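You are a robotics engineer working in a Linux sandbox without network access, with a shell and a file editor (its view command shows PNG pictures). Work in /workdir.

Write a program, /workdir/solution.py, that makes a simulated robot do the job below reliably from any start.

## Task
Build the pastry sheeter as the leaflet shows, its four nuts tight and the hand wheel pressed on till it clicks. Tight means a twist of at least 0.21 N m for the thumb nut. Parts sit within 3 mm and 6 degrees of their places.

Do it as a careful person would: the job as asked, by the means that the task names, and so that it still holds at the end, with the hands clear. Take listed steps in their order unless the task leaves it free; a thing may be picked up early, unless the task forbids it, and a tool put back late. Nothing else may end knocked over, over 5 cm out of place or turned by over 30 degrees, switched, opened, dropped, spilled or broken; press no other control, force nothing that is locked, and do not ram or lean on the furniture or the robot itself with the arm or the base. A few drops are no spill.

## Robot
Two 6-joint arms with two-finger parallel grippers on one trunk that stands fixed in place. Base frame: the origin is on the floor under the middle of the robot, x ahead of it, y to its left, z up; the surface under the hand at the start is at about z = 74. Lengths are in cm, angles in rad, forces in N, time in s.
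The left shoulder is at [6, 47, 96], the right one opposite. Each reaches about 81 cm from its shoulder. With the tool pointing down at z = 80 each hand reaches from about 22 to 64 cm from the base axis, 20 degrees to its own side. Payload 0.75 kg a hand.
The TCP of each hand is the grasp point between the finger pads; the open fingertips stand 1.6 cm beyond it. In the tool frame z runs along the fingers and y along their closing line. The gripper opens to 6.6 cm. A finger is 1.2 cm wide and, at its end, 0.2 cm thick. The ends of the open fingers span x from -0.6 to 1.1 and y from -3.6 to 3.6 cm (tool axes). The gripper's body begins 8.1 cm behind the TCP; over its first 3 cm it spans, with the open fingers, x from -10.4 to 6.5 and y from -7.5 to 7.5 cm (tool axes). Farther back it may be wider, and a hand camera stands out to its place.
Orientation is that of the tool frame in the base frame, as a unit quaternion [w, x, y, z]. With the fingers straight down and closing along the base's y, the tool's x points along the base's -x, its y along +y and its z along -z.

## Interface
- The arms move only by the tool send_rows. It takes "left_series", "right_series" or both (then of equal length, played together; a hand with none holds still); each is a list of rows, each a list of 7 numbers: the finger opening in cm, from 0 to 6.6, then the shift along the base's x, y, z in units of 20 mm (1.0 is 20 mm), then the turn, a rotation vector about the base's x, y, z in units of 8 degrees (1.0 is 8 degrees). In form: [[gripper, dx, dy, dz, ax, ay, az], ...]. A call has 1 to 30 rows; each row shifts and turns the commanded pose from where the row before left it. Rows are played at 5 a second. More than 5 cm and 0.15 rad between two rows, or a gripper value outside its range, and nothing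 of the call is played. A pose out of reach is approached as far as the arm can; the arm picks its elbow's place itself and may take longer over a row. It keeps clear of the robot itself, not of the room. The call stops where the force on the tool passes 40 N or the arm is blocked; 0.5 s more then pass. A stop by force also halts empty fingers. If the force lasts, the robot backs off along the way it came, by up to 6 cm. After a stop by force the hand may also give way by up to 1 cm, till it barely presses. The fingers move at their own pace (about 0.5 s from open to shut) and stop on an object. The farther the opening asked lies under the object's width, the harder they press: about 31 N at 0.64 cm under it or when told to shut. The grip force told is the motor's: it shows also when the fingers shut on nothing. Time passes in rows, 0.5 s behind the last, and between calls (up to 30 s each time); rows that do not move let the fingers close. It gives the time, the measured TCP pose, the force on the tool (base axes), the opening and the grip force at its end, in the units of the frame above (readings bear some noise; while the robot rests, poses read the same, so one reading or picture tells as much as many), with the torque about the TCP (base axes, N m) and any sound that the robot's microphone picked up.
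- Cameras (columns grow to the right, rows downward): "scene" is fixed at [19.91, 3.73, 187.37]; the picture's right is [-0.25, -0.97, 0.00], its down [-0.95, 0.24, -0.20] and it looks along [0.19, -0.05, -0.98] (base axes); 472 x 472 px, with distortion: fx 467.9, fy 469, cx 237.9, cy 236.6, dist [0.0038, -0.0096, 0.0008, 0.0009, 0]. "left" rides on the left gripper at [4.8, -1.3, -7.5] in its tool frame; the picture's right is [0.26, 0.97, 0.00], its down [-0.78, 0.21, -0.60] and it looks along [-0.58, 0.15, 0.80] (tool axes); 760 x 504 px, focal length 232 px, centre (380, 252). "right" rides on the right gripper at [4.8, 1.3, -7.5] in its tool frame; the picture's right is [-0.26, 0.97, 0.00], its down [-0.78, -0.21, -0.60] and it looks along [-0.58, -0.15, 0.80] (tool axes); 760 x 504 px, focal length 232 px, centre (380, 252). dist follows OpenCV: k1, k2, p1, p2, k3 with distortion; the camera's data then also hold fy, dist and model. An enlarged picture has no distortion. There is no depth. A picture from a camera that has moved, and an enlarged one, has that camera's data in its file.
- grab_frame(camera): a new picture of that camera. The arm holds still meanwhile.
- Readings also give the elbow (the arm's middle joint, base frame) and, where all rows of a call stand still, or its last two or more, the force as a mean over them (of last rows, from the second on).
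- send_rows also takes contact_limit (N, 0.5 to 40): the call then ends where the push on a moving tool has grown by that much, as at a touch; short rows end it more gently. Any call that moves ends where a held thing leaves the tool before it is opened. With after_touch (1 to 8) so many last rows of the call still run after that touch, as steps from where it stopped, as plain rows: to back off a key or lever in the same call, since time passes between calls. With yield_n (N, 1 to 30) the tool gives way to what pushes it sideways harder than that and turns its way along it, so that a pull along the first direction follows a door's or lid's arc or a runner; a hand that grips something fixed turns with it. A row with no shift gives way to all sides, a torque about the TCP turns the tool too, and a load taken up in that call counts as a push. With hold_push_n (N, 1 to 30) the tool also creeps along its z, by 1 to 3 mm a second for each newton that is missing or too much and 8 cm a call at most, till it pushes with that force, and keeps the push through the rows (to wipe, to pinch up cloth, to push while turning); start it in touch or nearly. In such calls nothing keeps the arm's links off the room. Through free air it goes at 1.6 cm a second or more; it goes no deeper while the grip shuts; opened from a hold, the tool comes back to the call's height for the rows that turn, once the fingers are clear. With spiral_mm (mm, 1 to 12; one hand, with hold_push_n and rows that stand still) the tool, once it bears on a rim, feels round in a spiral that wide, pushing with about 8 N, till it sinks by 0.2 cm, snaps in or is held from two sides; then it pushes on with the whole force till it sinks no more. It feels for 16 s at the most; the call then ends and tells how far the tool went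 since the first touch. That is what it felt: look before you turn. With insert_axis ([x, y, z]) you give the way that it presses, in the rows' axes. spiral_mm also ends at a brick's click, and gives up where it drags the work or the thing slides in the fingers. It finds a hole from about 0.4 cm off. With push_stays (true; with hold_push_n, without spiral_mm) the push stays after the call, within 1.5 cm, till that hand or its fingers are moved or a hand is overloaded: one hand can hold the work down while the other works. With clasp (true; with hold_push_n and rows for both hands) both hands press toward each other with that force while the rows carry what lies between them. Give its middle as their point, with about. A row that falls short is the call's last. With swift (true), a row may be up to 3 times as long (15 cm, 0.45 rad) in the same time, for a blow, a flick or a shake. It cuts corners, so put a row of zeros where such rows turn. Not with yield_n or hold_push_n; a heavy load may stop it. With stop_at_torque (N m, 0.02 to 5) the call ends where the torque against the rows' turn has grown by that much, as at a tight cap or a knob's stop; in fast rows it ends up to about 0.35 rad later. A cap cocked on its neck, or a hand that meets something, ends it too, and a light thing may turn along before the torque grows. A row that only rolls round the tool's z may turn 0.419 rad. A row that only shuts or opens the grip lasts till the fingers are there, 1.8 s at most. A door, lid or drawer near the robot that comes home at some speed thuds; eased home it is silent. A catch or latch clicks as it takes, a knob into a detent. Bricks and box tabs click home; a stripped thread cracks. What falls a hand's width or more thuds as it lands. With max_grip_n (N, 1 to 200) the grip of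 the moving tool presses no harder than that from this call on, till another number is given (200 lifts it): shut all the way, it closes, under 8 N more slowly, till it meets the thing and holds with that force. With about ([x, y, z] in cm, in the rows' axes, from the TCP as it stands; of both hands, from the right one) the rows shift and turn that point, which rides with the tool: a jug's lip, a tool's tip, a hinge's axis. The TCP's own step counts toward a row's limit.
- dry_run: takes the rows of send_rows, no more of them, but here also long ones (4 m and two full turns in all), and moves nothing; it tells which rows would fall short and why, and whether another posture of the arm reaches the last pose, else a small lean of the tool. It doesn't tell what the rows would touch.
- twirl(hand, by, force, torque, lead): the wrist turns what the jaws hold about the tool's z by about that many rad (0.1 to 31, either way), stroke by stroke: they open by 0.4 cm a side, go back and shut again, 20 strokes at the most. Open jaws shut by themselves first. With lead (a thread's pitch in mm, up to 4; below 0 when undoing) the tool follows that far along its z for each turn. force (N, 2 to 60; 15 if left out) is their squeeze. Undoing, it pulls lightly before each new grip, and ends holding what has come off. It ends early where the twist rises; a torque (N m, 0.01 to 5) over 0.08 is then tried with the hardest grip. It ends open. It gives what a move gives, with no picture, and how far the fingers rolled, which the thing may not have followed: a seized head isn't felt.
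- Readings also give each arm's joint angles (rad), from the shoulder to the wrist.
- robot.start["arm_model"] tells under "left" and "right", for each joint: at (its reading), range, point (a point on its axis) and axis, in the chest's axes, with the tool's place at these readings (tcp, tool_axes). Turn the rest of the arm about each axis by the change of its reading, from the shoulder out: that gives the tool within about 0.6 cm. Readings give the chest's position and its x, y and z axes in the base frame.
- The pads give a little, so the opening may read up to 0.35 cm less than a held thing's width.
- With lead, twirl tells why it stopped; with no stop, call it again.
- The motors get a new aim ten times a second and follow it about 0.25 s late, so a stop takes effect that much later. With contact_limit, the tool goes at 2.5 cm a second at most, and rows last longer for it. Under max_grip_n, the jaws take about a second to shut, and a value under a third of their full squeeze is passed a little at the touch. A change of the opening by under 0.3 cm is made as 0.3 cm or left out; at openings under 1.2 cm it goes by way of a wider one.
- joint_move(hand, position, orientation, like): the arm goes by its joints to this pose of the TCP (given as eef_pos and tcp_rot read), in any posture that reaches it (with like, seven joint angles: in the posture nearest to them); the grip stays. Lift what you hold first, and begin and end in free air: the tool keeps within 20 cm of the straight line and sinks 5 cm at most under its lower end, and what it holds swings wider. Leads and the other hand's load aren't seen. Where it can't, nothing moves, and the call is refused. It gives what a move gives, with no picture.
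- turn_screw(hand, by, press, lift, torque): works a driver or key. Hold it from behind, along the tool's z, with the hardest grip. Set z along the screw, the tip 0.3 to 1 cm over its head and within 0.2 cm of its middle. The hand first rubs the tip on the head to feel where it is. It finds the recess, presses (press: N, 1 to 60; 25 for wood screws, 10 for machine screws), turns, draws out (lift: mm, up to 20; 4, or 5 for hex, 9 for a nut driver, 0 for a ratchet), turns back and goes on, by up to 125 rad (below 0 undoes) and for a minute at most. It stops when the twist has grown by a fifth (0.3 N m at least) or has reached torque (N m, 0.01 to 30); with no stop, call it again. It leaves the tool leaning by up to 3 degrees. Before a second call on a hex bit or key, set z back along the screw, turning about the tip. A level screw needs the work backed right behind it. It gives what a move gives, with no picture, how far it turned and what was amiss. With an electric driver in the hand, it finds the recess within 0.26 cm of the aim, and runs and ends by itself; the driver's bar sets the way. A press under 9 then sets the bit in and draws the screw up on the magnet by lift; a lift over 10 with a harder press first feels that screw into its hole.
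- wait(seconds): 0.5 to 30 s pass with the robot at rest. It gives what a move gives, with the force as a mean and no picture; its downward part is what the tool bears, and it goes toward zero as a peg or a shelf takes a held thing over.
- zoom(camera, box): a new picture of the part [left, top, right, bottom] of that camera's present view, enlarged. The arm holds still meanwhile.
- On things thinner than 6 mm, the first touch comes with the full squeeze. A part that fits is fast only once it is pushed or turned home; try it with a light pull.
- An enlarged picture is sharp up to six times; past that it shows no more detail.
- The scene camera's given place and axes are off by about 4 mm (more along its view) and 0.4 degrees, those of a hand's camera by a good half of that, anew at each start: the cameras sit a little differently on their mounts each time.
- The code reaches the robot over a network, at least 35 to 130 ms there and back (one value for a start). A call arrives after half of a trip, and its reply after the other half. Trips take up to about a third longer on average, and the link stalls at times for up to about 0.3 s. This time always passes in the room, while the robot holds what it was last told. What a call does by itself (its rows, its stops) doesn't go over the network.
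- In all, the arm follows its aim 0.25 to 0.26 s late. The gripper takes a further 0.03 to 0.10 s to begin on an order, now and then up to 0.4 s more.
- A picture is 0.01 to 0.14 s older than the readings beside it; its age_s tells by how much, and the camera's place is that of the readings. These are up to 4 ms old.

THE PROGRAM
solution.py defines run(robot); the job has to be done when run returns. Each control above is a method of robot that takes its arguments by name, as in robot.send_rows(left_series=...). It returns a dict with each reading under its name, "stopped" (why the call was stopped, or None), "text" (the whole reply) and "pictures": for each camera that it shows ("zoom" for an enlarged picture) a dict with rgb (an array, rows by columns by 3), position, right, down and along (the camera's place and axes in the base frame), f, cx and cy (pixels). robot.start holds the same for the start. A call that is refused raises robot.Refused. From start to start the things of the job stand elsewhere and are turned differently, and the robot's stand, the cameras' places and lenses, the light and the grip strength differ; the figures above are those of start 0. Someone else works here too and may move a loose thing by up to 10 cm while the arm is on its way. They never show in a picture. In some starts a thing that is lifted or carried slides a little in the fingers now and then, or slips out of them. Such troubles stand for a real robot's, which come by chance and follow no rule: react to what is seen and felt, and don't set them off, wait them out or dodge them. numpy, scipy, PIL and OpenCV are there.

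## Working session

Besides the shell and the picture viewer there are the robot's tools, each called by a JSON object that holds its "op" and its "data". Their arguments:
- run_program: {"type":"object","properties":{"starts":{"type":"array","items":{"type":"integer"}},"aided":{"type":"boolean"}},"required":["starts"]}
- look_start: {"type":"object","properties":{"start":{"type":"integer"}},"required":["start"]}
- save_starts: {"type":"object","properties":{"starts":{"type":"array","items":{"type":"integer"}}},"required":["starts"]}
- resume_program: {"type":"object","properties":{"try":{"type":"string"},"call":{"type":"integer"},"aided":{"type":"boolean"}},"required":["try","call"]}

Start 0 reads:
clock: 0.0
left_eef_pos: [40.07, 11.91, 96.78]
left_tcp_rot: [-0.005, 0.001, 1.0, 0.004]
left_wrist_force: [0.3, 0.0, 0.8]
left_wrist_torque: [-0.01, -0.01, -0.01]
left_grip_width: 6.6
left_gripper_force: 0.0
left_joint angles: [0.799, 0.487, 0.0, 1.182, 0.002, 1.487, 0.798]
left_elbow: [19.5, 33.1, 119.69]
right_eef_pos: [34.57, -23.53, 109.27]
right_tcp_rot: [-0.003, 0.0, 1.0, -0.004]
right_wrist_force: [-0.9, 0.3, -1.0]
right_wrist_torque: [0.04, -0.03, 0.0]
right_grip_width: 6.6
right_gripper_force: 0.1
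right_joint angles: [0.688, 0.049, 0.0, 1.403, -0.002, 1.702, 0.688]
right_elbow: [11.71, -42.3, 125.7]
chest position: [-0.01, -0.01, 95.98]
chest axes: [[1.0, -0.0002, 0.0], [0.0002, 1.0, 0.0], [0.0, 0.0, 1.0]]
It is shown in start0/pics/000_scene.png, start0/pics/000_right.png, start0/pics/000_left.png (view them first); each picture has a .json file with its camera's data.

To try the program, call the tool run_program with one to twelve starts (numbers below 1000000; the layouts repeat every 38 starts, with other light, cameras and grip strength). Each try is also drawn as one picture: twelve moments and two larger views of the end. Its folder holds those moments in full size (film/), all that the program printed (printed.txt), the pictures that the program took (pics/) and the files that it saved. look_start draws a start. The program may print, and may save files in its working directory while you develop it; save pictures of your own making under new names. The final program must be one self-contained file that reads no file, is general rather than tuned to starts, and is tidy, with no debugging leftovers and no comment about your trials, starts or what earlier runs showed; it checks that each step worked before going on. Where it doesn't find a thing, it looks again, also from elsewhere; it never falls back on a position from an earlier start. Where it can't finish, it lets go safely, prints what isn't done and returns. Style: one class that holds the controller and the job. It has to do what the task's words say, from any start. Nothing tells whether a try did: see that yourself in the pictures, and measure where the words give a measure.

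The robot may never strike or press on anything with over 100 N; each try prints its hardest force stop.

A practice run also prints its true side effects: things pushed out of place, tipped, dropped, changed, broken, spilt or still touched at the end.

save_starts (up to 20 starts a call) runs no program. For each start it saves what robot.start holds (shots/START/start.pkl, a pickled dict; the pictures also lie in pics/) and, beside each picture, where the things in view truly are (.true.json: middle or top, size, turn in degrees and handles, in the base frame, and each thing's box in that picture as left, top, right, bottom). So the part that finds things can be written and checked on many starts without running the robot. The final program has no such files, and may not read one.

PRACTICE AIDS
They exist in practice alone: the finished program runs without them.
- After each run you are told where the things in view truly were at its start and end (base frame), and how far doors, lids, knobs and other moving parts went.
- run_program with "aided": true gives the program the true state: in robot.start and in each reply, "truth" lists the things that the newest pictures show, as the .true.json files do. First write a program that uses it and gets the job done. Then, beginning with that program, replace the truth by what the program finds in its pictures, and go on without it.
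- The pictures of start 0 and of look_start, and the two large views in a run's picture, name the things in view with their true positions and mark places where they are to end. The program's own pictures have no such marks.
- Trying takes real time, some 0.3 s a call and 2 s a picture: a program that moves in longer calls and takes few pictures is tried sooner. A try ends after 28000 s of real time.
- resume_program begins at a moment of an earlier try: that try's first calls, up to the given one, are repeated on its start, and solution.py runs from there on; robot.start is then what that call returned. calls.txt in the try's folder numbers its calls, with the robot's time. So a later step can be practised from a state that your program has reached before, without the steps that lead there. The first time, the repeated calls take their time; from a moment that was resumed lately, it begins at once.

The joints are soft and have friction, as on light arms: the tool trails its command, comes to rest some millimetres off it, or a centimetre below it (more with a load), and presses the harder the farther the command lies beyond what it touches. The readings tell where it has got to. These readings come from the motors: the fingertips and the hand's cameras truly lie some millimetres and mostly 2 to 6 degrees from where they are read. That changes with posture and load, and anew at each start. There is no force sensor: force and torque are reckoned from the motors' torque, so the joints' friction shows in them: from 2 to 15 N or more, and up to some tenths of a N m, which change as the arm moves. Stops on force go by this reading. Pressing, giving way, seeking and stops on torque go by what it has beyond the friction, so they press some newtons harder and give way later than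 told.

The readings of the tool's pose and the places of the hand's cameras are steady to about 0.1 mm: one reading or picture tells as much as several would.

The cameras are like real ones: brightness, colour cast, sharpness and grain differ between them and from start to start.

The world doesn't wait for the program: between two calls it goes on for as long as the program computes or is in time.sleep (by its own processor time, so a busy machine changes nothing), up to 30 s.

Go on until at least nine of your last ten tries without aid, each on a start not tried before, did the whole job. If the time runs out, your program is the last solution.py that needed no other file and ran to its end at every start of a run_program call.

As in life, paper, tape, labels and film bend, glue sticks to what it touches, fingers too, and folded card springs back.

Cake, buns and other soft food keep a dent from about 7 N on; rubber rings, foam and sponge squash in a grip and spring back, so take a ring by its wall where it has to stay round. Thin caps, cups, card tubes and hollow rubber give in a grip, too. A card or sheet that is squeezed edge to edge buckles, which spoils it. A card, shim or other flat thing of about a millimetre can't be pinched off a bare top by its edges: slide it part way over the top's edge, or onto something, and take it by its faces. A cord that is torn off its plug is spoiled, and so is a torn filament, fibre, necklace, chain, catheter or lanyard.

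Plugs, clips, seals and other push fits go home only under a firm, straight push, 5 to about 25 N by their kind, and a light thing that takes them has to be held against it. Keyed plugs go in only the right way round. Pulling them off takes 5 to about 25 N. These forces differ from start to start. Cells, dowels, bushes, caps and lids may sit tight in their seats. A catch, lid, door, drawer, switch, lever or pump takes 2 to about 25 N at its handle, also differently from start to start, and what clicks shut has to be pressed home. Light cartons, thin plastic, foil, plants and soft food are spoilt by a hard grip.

```bash
cd /workdir; ls -laR . | head -50; cat start0/pics/*.json; nproc; free -g
```

```text
.:
total 16
drwxr-xr-x  4 agent agent 4096 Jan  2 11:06 .
drwxr-xr-x 22 root  root  4096 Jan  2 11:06 ..
drwxr-xr-x  2 agent agent 4096 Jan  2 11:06 pics
drwxr-xr-x  3 agent agent 4096 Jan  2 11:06 start0

./pics:
total 8
drwxr-xr-x 2 agent agent 4096 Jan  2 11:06 .
drwxr-xr-x 4 agent agent 4096 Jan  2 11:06 ..

./start0:
total 12
drwxr-xr-x 3 agent agent 4096 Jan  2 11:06 .
drwxr-xr-x 4 agent agent 4096 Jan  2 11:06 ..
drwxr-xr-x 2 agent agent 4096 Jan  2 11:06 pics

./start0/pics:
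total 1480
drwxr-xr-x 2 agent agent   4096 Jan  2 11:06 .
drwxr-xr-x 3 agent agent   4096 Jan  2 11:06 ..
-rw-r--r-- 1 agent agent    194 Jan  1  1970 000_left.json
-rw-r--r-- 1 agent agent 560624 Jan  1  1970 000_left.png
-rw-r--r-- 1 agent agent    197 Jan  1  1970 000_right.json
-rw-r--r-- 1 agent agent 554677 Jan  1  1970 000_right.png
-rw-r--r-- 1 agent agent    274 Jan  1  1970 000_scene.json
-rw-r--r-- 1 agent agent 373613 Jan  1  1970 000_scene.png
{"position": [35.3, 10.55, 104.18], "right": [-0.2558, 0.9666, 0.0127], "down": [0.7819, 0.1992, 0.5907], "along": [0.5685, 0.1611, -0.8068], "f": 231.7, "cx": 380.0, "cy": 252.0, "age_s": 0.08}{"position": [29.81, -22.3, 116.89], "right": [0.2556, 0.9668, -0.0082], "down": [0.7797, -0.2011, 0.593], "along": [0.5717, -0.1579, -0.8052], "f": 231.7, "cx": 380.0, "cy": 252.0, "age_s": 0.075}{"position": [19.91, 3.73, 187.37], "right": [-0.2457, -0.9693, 0.0], "down": [-0.9504, 0.2409, -0.1967], "along": [0.1907, -0.0483, -0.9805], "f": 467.9, "cx": 237.9, "cy": 236.6, "fy": 469.0, "dist": [0.0038, -0.0096, 0.0008, 0.0009, 0], "model": "radial", "age_s": 0.083}2
               total        used        free      shared  buff/cache   available
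Mem:               3           0           3           0           0           3
Swap:              0           0           0
```

View /workdir/start0/pics/000_scene.png

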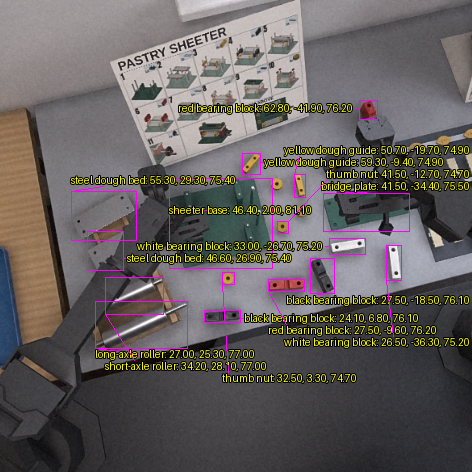

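View /workdir/start0/pics/000_right.png

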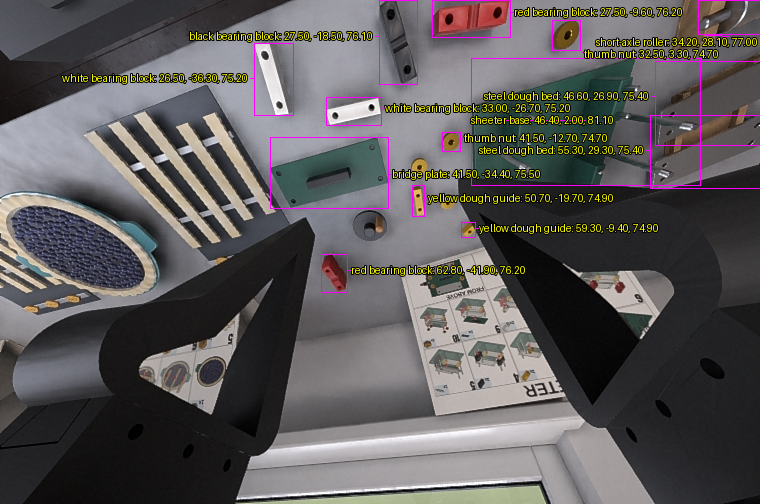

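View /workdir/start0/pics/000_left.png

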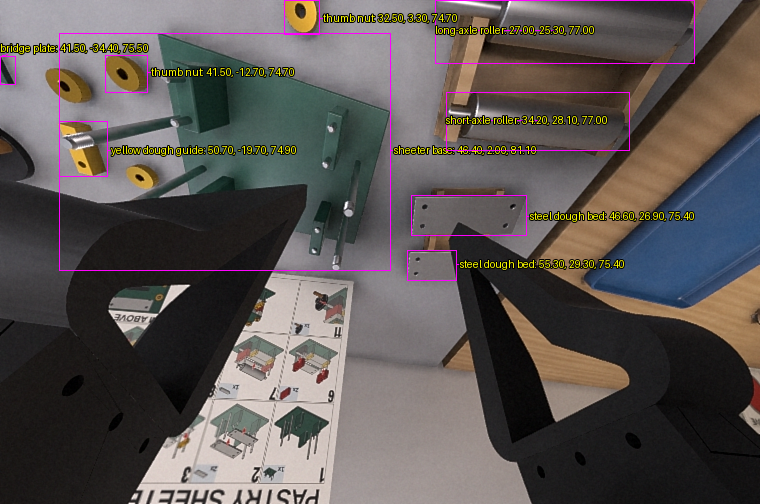

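{"op": "save_starts", "data": {"starts": [0,1,2,3,4,5,6,7,8,9,10,11,12,13,14,15,16,17,18,19]}}

```text
shots/0: start.pkl, pics/000_scene.true.json, pics/000_right.true.json, pics/000_left.true.json
shots/1: start.pkl, pics/000_scene.true.json, pics/000_right.true.json, pics/000_left.true.json
shots/2: start.pkl, pics/000_scene.true.json, pics/000_right.true.json, pics/000_left.true.json
shots/3: start.pkl, pics/000_scene.true.json, pics/000_right.true.json, pics/000_left.true.json
shots/4: start.pkl, pics/000_scene.true.json, pics/000_right.true.json, pics/000_left.true.json
shots/5: start.pkl, pics/000_scene.true.json, pics/000_right.true.json, pics/000_left.true.json
shots/6: start.pkl, pics/000_scene.true.json, pics/000_right.true.json, pics/000_left.true.json
shots/7: start.pkl, pics/000_scene.true.json, pics/000_right.true.json, pics/000_left.true.json
shots/8: start.pkl, pics/000_scene.true.json, pics/000_right.true.json, pics/000_left.true.json
shots/9: start.pkl, pics/000_scene.true.json, pics/000_right.true.json, pics/000_left.true.json
shots/10: start.pkl, pics/000_scene.true.json, pics/000_right.true.json, pics/000_left.true.json
shots/11: start.pkl, pics/000_scene.true.json, pics/000_right.true.json, pics/000_left.true.json
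shots/12: start.pkl, pics/000_scene.true.json, pics/000_right.true.json, pics/000_left.true.json
shots/13: start.pkl, pics/000_scene.true.json, pics/000_right.true.json, pics/000_left.true.json
shots/14: start.pkl, pics/000_scene.true.json, pics/000_right.true.json, pics/000_left.true.json
shots/15: start.pkl, pics/000_scene.true.json, pics/000_right.true.json, pics/000_left.true.json
shots/16: start.pkl, pics/000_scene.true.json, pics/000_right.true.json, pics/000_left.true.json
shots/17: start.pkl, pics/000_scene.true.json, pics/000_right.true.json, pics/000_left.true.json
shots/18: start.pkl, pics/000_scene.true.json, pics/000_right.true.json, pics/000_left.true.json
shots/19: start.pkl, pics/000_scene.true.json, pics/000_right.true.json, pics/000_left.true.json
```

```bash
cd /workdir; cat > solution.py <<'E'
import numpy as np, cv2, pickle
def run(robot):
    s=robot.start
    print(s.keys())
    for k,v in s.items():
        if k not in('pictures',): print(k,v)
    def z(name,cam,box):
        r=robot.zoom(camera=cam,box=box)
        print(r['text'])
        p=r['pictures']['zoom']
        print({k:v for k,v in p.items() if k!='rgb'},p['rgb'].shape)
        cv2.imwrite(name+'.png',p['rgb'][:,:,::-1])
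    z('leaf','scene',[105,0,315,170])
    for i,(x,y) in enumerate([(110,30),(170,15),(235,0),(125,90),(185,75),(235,60)]):
        z('leaf%d'%i,'scene',[x,y,x+80,y+80])
E
python3 -c "import sys,numpy,scipy,cv2;print(sys.version,numpy.__version__,scipy.__version__,cv2.__version__)"; pip list 2>/dev/null
```

```text
3.13.15 (main, Aug  5 2026, 12:25:43) [GCC 15.3.0] 2.3.5 1.16.1 4.12.0
```

{"op": "run_program", "data": {"starts": [0], "aided": true}}

```text
start 0: the program ran to its end; ended at 0 s after 7 calls; force stops 0; side effects: none; picture: runs/002_start0/film.png
truly, at the start (base frame, cm): sheeter base middle [46.4, 2.0, 81.1], turned -90.0 degrees; black bearing block middle [24.1, 6.8, 76.1], turned 170.0 degrees; black bearing block middle [27.5, -18.5, 76.1], turned 99.0 degrees; red bearing block middle [27.5, -9.6, 76.2], turned 170.0 degrees; red bearing block middle [62.8, -41.9, 76.2], turned -84.0 degrees; white bearing block middle [33.0, -26.7, 75.2], turned -5.0 degrees; white bearing block middle [26.5, -36.3, 75.2], turned -101.0 degrees; long-axle roller middle [27.0, 25.3, 77.0], turned -170.0 degrees; short-axle roller middle [34.2, 28.1, 77.0], turned -170.0 degrees; steel dough bed middle [46.6, 26.9, 75.4], turned -75.0 degrees; yellow dough guide middle [59.3, -9.4, 74.9], turned 37.0 degrees; steel dough bed middle [55.3, 29.3, 75.4], turned -75.0 degrees; yellow dough guide middle [50.7, -19.7, 74.9], turned -93.0 degrees; bridge plate middle [41.5, -34.4, 75.5], turned -91.0 degrees; thumb nut middle [32.5, 3.3, 74.7], turned -97.0 degrees; thumb nut middle [41.5, -12.7, 74.7], turned -153.0 degrees
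truly, at the end (base frame, cm): sheeter base middle [46.4, 2.0, 81.1], turned -90.0 degrees; black bearing block middle [24.1, 6.8, 76.1], turned 170.0 degrees; black bearing block middle [27.5, -18.5, 76.1], turned 99.0 degrees; red bearing block middle [27.5, -9.6, 76.2], turned 170.0 degrees; red bearing block middle [62.8, -41.9, 76.2], turned -84.0 degrees; white bearing block middle [33.0, -26.7, 75.2], turned -5.0 degrees; white bearing block middle [26.5, -36.3, 75.2], turned -101.0 degrees; long-axle roller middle [27.0, 25.3, 77.0], turned -170.0 degrees; short-axle roller middle [34.2, 28.1, 77.0], turned -170.0 degrees; steel dough bed middle [46.6, 26.9, 75.4], turned -75.0 degrees; yellow dough guide middle [59.3, -9.4, 74.9], turned 37.0 degrees; steel dough bed middle [55.3, 29.3, 75.4], turned -75.0 degrees; yellow dough guide middle [50.7, -19.7, 74.9], turned -93.0 degrees; bridge plate middle [41.5, -34.4, 75.5], turned -91.0 degrees; thumb nut middle [32.5, 3.3, 74.7], turned -97.0 degrees; thumb nut middle [41.5, -12.7, 74.7], turned -153.0 degrees
], [27.05, -29.69, 32.07], [34.71, -23.38, 33.27], [34.64, -23.46, 22.79]], 'axis': [[0.0, 0.0, 1.0], [-0.6352, 0.7723, 0.0], [0.0, 0.0, 0.0], [-0.6352, 0.7723, 0.0], [0.7668, 0.6307, 0.1196], [-0.6351, 0.7724, -0.0013], [-0.0072, -0.0076, -0.9999]], 'slides': [False, False, False, False, False, False, False], 'tcp': [34.58, -23.54, 13.29], 'tool_axes': [[-1.0, 0.0004, 0.0064], [0.0004, 1.0, -0.0076], [-0.0064, -0.0076, -1.0]]}}
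2.25 times; it has an f, cx and cy of its own
{'position': array([ 19.91,   3.73, 187.37]), 'right': array([-0.2457, -0.9693,  0.    ]), 'down': array([-0.9504,  0.2409, -0.1967]), 'along': array([ 0.1907, -0.0483, -0.9805]), 'f': 1050.7, 'cx': 299.0, 'cy': 536.0, 'age_s': 0.087} (472, 472, 3)
5.89 times; it has an f, cx and cy of its own
{'position': array([ 19.91,   3.73, 187.37]), 'right': array([-0.2457, -0.9693,  0.    ]), 'down': array([-0.9504,  0.2409, -0.1967]), 'along': array([ 0.1907, -0.0483, -0.9805]), 'f': 2757.5, 'cx': 754.7, 'cy': 1216.5, 'age_s': 0.091} (472, 472, 3)
5.89 times; it has an f, cx and cy of its own
{'position': array([ 19.91,   3.73, 187.37]), 'right': array([-0.2457, -0.9693,  0.    ]), 'down': array([-0.9504,  0.2409, -0.1967]), 'along': array([ 0.1907, -0.0483, -0.9805]), 'f': 2754.7, 'cx': 400.7, 'cy': 1303.3, 'age_s': 0.074} (472, 472, 3)
5.90 times; it has an f, cx and cy of its own
{'position': array([ 19.91,   3.73, 187.37]), 'right': array([-0.2457, -0.9693,  0.    ]), 'down': array([-0.9504,  0.2409, -0.1967]), 'along': array([ 0.1907, -0.0483, -0.9805]), 'f': 2760.2, 'cx': 17.5, 'cy': 1393.6, 'age_s': 0.078} (472, 472, 3)
5.89 times; it has an f, cx and cy of its own
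{'position': array([ 19.91,   3.73, 187.37]), 'right': array([-0.2457, -0.9693,  0.    ]), 'down': array([-0.9504,  0.2409, -0.1967]), 'along': array([ 0.1907, -0.0483, -0.9805]), 'f': 2757.5, 'cx': 665.8, 'cy': 863.1, 'age_s': 0.082} (472, 472, 3)
5.89 times; it has an f, cx and cy of its own
{'position': array([ 19.91,   3.73, 187.37]), 'right': array([-0.2457, -0.9693,  0.    ]), 'down': array([-0.9504,  0.2409, -0.1967]), 'along': array([ 0.1907, -0.0483, -0.9805]), 'f': 2757.5, 'cx': 312.2, 'cy': 951.2, 'age_s': 0.065} (472, 472, 3)
5.90 times; it has an f, cx and cy of its own
{'position': array([ 19.91,   3.73, 187.37]), 'right': array([-0.2457, -0.9693,  0.    ]), 'down': array([-0.9504,  0.2409, -0.1967]), 'along': array([ 0.1907, -0.0483, -0.9805]), 'f': 2760.2, 'cx': 17.5, 'cy': 1040.2, 'age_s': 0.069} (472, 472, 3)
```

```bash
cd /workdir; ls -R runs/002_start0 shots/0; cat runs/002_start0/printed.txt | head -c 9000; echo; cat shots/0/pics/000_scene.true.json
```

```text
runs/002_start0:
calls.txt
film
film.png
leaf.png
leaf0.png
leaf1.png
leaf2.png
leaf3.png
leaf4.png
leaf5.png
pics
printed.txt
solution.py

runs/002_start0/film:
00_0s.png
01_0s.png
02_0s.png
03_0s.png
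04_0s.png
05_0s.png
06_0s.png
07_0s.png
08_0s.png
09_0s.png
10_0s.png
11_0s.png

runs/002_start0/pics:
000_left.json
000_left.png
000_right.json
000_right.png
000_scene.json
000_scene.png
001_zoom.json
001_zoom.png
002_zoom.json
002_zoom.png
003_zoom.json
003_zoom.png
004_zoom.json
004_zoom.png
005_zoom.json
005_zoom.png
006_zoom.json
006_zoom.png
007_zoom.json
007_zoom.png

shots/0:
pics
start.pkl

shots/0/pics:
000_left.json
000_left.png
000_left.true.json
000_right.json
000_right.png
000_right.true.json
000_scene.json
000_scene.png
000_scene.true.json
dict_keys(['stopped', 'text', 'clock', 'left_eef_pos', 'left_tcp_rot', 'left_wrist_force', 'left_wrist_torque', 'left_grip_width', 'left_gripper_force', 'left_joint angles', 'left_elbow', 'right_eef_pos', 'right_tcp_rot', 'right_wrist_force', 'right_wrist_torque', 'right_grip_width', 'right_gripper_force', 'right_joint angles', 'right_elbow', 'chest position', 'chest axes', 'truth', 'pictures', 'arm_model'])
stopped None
text clock: 0.0
left_eef_pos: [40.07, 11.91, 96.78]
left_tcp_rot: [-0.005, 0.001, 1.0, 0.004]
left_wrist_force: [0.3, 0.0, 0.8]
left_wrist_torque: [-0.01, -0.01, -0.01]
left_grip_width: 6.6
left_gripper_force: 0.0
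left_joint angles: [0.799, 0.487, 0.0, 1.182, 0.002, 1.487, 0.798]
left_elbow: [19.5, 33.1, 119.69]
right_eef_pos: [34.57, -23.53, 109.27]
right_tcp_rot: [-0.003, 0.0, 1.0, -0.004]
right_wrist_force: [-0.9, 0.3, -1.0]
right_wrist_torque: [0.04, -0.03, 0.0]
right_grip_width: 6.6
right_gripper_force: 0.1
right_joint angles: [0.688, 0.049, 0.0, 1.403, -0.002, 1.702, 0.688]
right_elbow: [11.71, -42.3, 125.7]
chest position: [-0.01, -0.01, 95.98]
chest axes: [[1.0, -0.0002, 0.0], [0.0002, 1.0, 0.0], [0.0, 0.0, 1.0]]
clock 0.0
left_eef_pos [40.07, 11.91, 96.78]
left_tcp_rot [-0.005, 0.001, 1.0, 0.004]
left_wrist_force [0.3, 0.0, 0.8]
left_wrist_torque [-0.01, -0.01, -0.01]
left_grip_width 6.6
left_gripper_force 0.0
left_joint angles [0.799, 0.487, 0.0, 1.182, 0.002, 1.487, 0.798]
left_elbow [19.5, 33.1, 119.69]
right_eef_pos [34.57, -23.53, 109.27]
right_tcp_rot [-0.003, 0.0, 1.0, -0.004]
right_wrist_force [-0.9, 0.3, -1.0]
right_wrist_torque [0.04, -0.03, 0.0]
right_grip_width 6.6
right_gripper_force 0.1
right_joint angles [0.688, 0.049, 0.0, 1.403, -0.002, 1.702, 0.688]
right_elbow [11.71, -42.3, 125.7]
chest position [-0.01, -0.01, 95.98]
chest axes [[1.0, -0.0002, 0.0], [0.0002, 1.0, 0.0], [0.0, 0.0, 1.0]]
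truth [{'name': 'sheeter base', 'centre': [46.4, 2.0, 81.1], 'size': [22.0, 18.0, 14.3], 'yaw': -90.0, 'tilt': 0, 'foot_top_z': [74.0, 88.3]}, {'name': 'black bearing block', 'centre': [24.1, 6.8, 76.1], 'size': [2.0, 8.0, 4.2], 'yaw': 170.0, 'tilt': 0, 'foot_top_z': [74.0, 78.2]}, {'name': 'black bearing block', 'centre': [27.5, -18.5, 76.1], 'size': [2.0, 8.0, 4.2], 'yaw': 99.0, 'tilt': 0, 'foot_top_z': [74.0, 78.2]}, {'name': 'red bearing block', 'centre': [27.5, -9.6, 76.2], 'size': [2.0, 8.0, 4.4], 'yaw': 170.0, 'tilt': 0, 'foot_top_z': [74.0, 78.4]}, {'name': 'red bearing block', 'centre': [62.8, -41.9, 76.2], 'size': [2.0, 8.0, 4.4], 'yaw': -84.0, 'tilt': 0, 'foot_top_z': [74.0, 78.4]}, {'name': 'white bearing block', 'centre': [33.0, -26.7, 75.2], 'size': [2.0, 8.0, 2.4], 'yaw': -5.0, 'tilt': 0, 'foot_top_z': [74.0, 76.4]}, {'name': 'white bearing block', 'centre': [26.5, -36.3, 75.2], 'size': [2.0, 8.0, 2.4], 'yaw': -101.0, 'tilt': 0, 'foot_top_z': [74.0, 76.4]}, {'name': 'long-axle roller', 'centre': [27.0, 25.3, 77.0], 'size': [4.0, 4.0, 22.6], 'yaw': -170.0, 'tilt': 90, 'foot_top_z': [74.6, 79.3]}, {'name': 'short-axle roller', 'centre': [34.2, 28.1, 77.0], 'size': [4.0, 4.0, 19.6], 'yaw': -170.0, 'tilt': 90, 'foot_top_z': [74.6, 79.3]}, {'name': 'steel dough bed', 'centre': [46.6, 26.9, 75.4], 'size': [14.8, 5.8, 0.5], 'yaw': -75.0, 'tilt': 0, 'foot_top_z': [75.2, 75.7]}, {'name': 'yellow dough guide', 'centre': [59.3, -9.4, 74.9], 'size': [1.4, 5.4, 1.8], 'yaw': 37.0, 'tilt': 0, 'foot_top_z': [74.0, 75.8]}, {'name': 'steel dough bed', 'centre': [55.3, 29.3, 75.4], 'size': [14.8, 5.8, 0.5], 'yaw': -75.0, 'tilt': 0, 'foot_top_z': [75.2, 75.7]}, {'name': 'yellow dough guide', 'centre': [50.7, -19.7, 74.9], 'size': [1.4, 5.4, 1.8], 'yaw': -93.0, 'tilt': 0, 'foot_top_z':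 [74.0, 75.8]}, {'name': 'bridge plate', 'centre': [41.5, -34.4, 75.5], 'size': [20.0, 8.0, 3.0], 'yaw': -91.0, 'tilt': 0, 'foot_top_z': [74.0, 77.0]}, {'name': 'thumb nut', 'centre': [32.5, 3.3, 74.7], 'size': [2.8, 2.8, 1.5], 'yaw': -97.0, 'tilt': 0, 'foot_top_z': [74.0, 75.5]}, {'name': 'thumb nut', 'centre': [41.5, -12.7, 74.7], 'size': [2.8, 2.8, 1.5], 'yaw': -153.0, 'tilt': 0, 'foot_top_z': [74.0, 75.5]}]
arm_model {'left': {'at': [0.79971, 0.48747, 0.0, 1.18211, 0.00157, 1.48667, 0.79779], 'range': [[-3.05433, 3.05433], [-1.81514, 1.22173], [0.0, 0.0], [0.03491, 3.10669], [-3.05433, 3.05433], [-1.8326, 2.19911], [-3.05433, 3.05433]], 'point': [[6.0, 47.0, -4.8], [6.0, 47.0, 0.0], [6.0, 47.0, 0.0], [19.46, 33.15, 23.71], [33.33, 18.87, 21.74], [40.26, 11.74, 20.76], [40.15, 11.84, 10.28]], 'axis': [[0.0, 0.0, -1.0], [0.7172, 0.6969, 0.0], [0.0, 0.0, 0.0], [0.7172, 0.6969, 0.0], [-0.6935, 0.7137, 0.0986], [0.7171, 0.697, -0.0015], [0.0113, -0.0095, 0.9999]], 'slides': [False, False, False, False, False, False, False], 'tcp': [40.05, 11.93, 0.78], 'tool_axes': [[-0.9999, 0.001, 0.0105], [0.0011, 1.0, 0.0095], [-0.0105, 0.0095, -0.9999]]}, 'right': {'at': [0.68836, 0.04817, 0.0, 1.40272, -0.0014, 1.701, 0.68766], 'range': [[-3.05433, 3.05433], [-1.81514, 1.22173], [0.0, 0.0], [0.03491, 3.10669], [-3.05433, 3.05433], [-1.8326, 2.19911], [-3.05433, 3.05433]], 'point': [[6.0, -47.0, -4.81], [6.0, -47.0, 0.0], [6.0, -47.0, 0.0], [11.71, -42.3, 29.68], [27.05, -29.69, 32.07], [34.71, -23.38, 33.27], [34.64, -23.46, 22.79]], 'axis': [[0.0, 0.0, 1.0], [-0.6352, 0.7723, 0.0], [0.0, 0.0, 0.0], [-0.6352, 0.7723, 0.0], [0.7668, 0.6307, 0.1196], [-0.6351, 0.7724, -0.0013], [-0.0072, -0.0076, -0.9999]], 'slides': [False, False, False, False, False, False, False], 'tcp': [34.58, -23.54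, 13.29], 'tool_axes': [[-1.0, 0.0004, 0.0064], [0.0004, 1.0, -0.0076], [-0.0064, -0.0076, -1.0]]}}
2.25 times; it has an f, cx and cy of its own
{'position': array([ 19.91,   3.73, 187.37]), 'right': array([-0.2457, -0.9693,  0.    ]), 'down': array([-0.9504,  0.2409, -0.1967]), 'along': array([ 0.1907, -0.0483, -0.9805]), 'f': 1050.7, 'cx': 299.0, 'cy': 536.0, 'age_s': 0.087} (472, 472, 3)
5.89 times; it has an f, cx and cy of its own
{'position': array([ 19.91,   3.73, 187.37]), 'right': array([-0.2457, -0.9693,  0.    ]), 'down': array([-0.9504,  0.2409, -0.1967]), 'along': array([ 0.1907, -0.0483, -0.9805]), 'f': 2757.5, 'cx': 754.7, 'cy': 1216.5, 'age_s': 0.091} (472, 472, 3)
5.89 times; it has an f, cx and cy of its own
{'position': array([ 19.91,   3.73, 187.37]), 'right': array([-0.2457, -0.9693,  0.    ]), 'down': array([-0.9504,  0.2409, -0.1967]), 'along': array([ 0.1907, -0.0483, -0.9805]), 'f': 2754.7, 'cx': 400.7, 'cy': 1303.3, 'age_s': 0.074} (472, 472, 3)
5.90 times; it has an f, cx and cy of its own
{'position': array([ 19.91,   3.73, 187.37]), 'right': array([-0.2457, -0.9693,  0.    ]), 'down': array([-0.9504,  0.2409, -0.1967]), 'along': array([ 0.1907, -0.0483, -0.9805]), 'f': 2760.2, 'cx': 17.5, 'cy': 1393.6, 'age_s': 0.078} (472, 472, 3)
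5.89 times; it has an f, cx and cy of its own
{'position': array([ 19.91,   3.73, 187.37]), 'right': array([-0.2457, -0.9693,  0.    ]), 'down': array([-0.9504,  0.2409, -0.1967]), 'along': array([ 0.1907, -0.0483, -0.9805]), 'f': 2757.5, 'cx': 665.8, 'cy': 863.1, 'age_s': 0.082} (472, 472, 3)
5.89 times; it has an f, cx and cy of its own
{'position': array([ 19.91,   3.73, 187.37]), 'right': array([-0.2457, -0.9693,  0.    ]), 'down': array([-0.9504,  0.2409, -0.1967]), 'along': array([ 0.1907, -0.0483, -0.9805]), 'f': 2757.5, 'cx': 312.2, 'cy': 951.2, 'age_s': 0.065} (472, 472, 3)
5.90 times; it has an f, cx and cy of its own
{'position': array([ 19.91,   3.73, 187.37]), 'right': array([-0.2457, -0.9693,  0.    ]), 'down': array([-0.9504,  0.2409, -0.1967]), 'along': array([ 0.1907, -0.0483, -0.9805]), 'f': 2760.2, 'cx': 17.5, 'cy': 1040.2, 'age_s': 0.069} (472, 472, 3)

{"time_s": 0.0, "things": [{"name": "sheeter base", "centre": [46.4, 2.0, 81.1], "size": [22.0, 18.0, 14.3], "yaw": -90.0, "tilt": 0, "foot_top_z": [74.0, 88.3], "box": [169, 178, 272, 268]}, {"name": "black bearing block", "centre": [24.1, 6.8, 76.1], "size": [2.0, 8.0, 4.2], "yaw": 170.0, "tilt": 0, "foot_top_z": [74.0, 78.2], "box": [204, 310, 240, 322]}, {"name": "black bearing block", "centre": [27.5, -18.5, 76.1], "size": [2.0, 8.0, 4.2], "yaw": 99.0, "tilt": 0, "foot_top_z": [74.0, 78.2], "box": [310, 258, 334, 293]}, {"name": "red bearing block", "centre": [27.5, -9.6, 76.2], "size": [2.0, 8.0, 4.4], "yaw": 170.0, "tilt": 0, "foot_top_z": [74.0, 78.4], "box": [268, 279, 304, 291]}, {"name": "red bearing block", "centre": [62.8, -41.9, 76.2], "size": [2.0, 8.0, 4.4], "yaw": -84.0, "tilt": 0, "foot_top_z": [74.0, 78.4], "box": [359, 100, 377, 119]}, {"name": "white bearing block", "centre": [33.0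, -26.7, 75.2], "size": [2.0, 8.0, 2.4], "yaw": -5.0, "tilt": 0, "foot_top_z": [74.0, 76.4], "box": [329, 238, 365, 254]}, {"name": "white bearing block", "centre": [26.5, -36.3, 75.2], "size": [2.0, 8.0, 2.4], "yaw": -101.0, "tilt": 0, "foot_top_z": [74.0, 76.4], "box": [386, 245, 401, 280]}, {"name": "long-axle roller", "centre": [27.0, 25.3, 77.0], "size": [4.0, 4.0, 22.6], "yaw": -170.0, "tilt": 90, "foot_top_z": [74.6, 79.3], "box": [95, 301, 187, 348]}, {"name": "short-axle roller", "centre": [34.2, 28.1, 77.0], "size": [4.0, 4.0, 19.6], "yaw": -170.0, "tilt": 90, "foot_top_z": [74.6, 79.3], "box": [105, 277, 163, 314]}, {"name": "steel dough bed", "centre": [46.6, 26.9, 75.4], "size": [14.8, 5.8, 0.5], "yaw": -75.0, "tilt": 0, "foot_top_z": [75.2, 75.7], "box": [87, 231, 123, 270]}, {"name": "yellow dough guide", "centre": [59.3, -9.4, 74.9], "size": [1.4, 5.4, 1.8], "yaw": 37.0, "tilt": 0, "foot_top_z": [74.0, 75.8], "box": [242, 153, 260, 174]}, {"name": "steel dough bed", "centre": [55.3, 29.3, 75.4], "size": [14.8, 5.8, 0.5], "yaw": -75.0, "tilt": 0, "foot_top_z": [75.2, 75.7], "box": [71, 191, 136, 240]}, {"name": "yellow dough guide", "centre": [50.7, -19.7, 74.9], "size": [1.4, 5.4, 1.8], "yaw": -93.0, "tilt": 0, "foot_top_z": [74.0, 75.8], "box": [294, 174, 305, 197]}, {"name": "bridge plate", "centre": [41.5, -34.4, 75.5], "size": [20.0, 8.0, 3.0], "yaw": -91.0, "tilt": 0, "foot_top_z": [74.0, 77.0], "box": [323, 193, 409, 231]}, {"name": "thumb nut", "centre": [32.5, 3.3, 74.7], "size": [2.8, 2.8, 1.5], "yaw": -97.0, "tilt": 0, "foot_top_z": [74.0, 75.5], "box": [222, 272, 234, 284]}, {"name": "thumb nut", "centre": [41.5, -12.7, 74.7], "size": [2.8, 2.8, 1.5], "yaw": -153.0, "tilt": 0, "foot_top_z": [74.0, 75.5], "box": [277, 221, 288, 233]}]}
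```

```bash
cd /workdir; python3 -c "
import cv2,numpy as np
d='runs/002_start0/'
im=[cv2.imread(d+'leaf%d.png'%i) for i in range(6)]
cv2.imwrite('pics/a.png',np.vstack([np.hstack(im[:3]),np.hstack(im[3:])]))
ims=[cv2.imread('shots/%d/pics/000_scene.png'%i) for i in range(20)]
cv2.imwrite('pics/b.png',np.vstack([np.hstack(ims[0:3]),np.hstack(ims[3:6])]))
cv2.imwrite('pics/c.png',np.vstack([np.hstack(ims[6:9]),np.hstack(ims[9:12])]))
"
```

```text
(no output)
```

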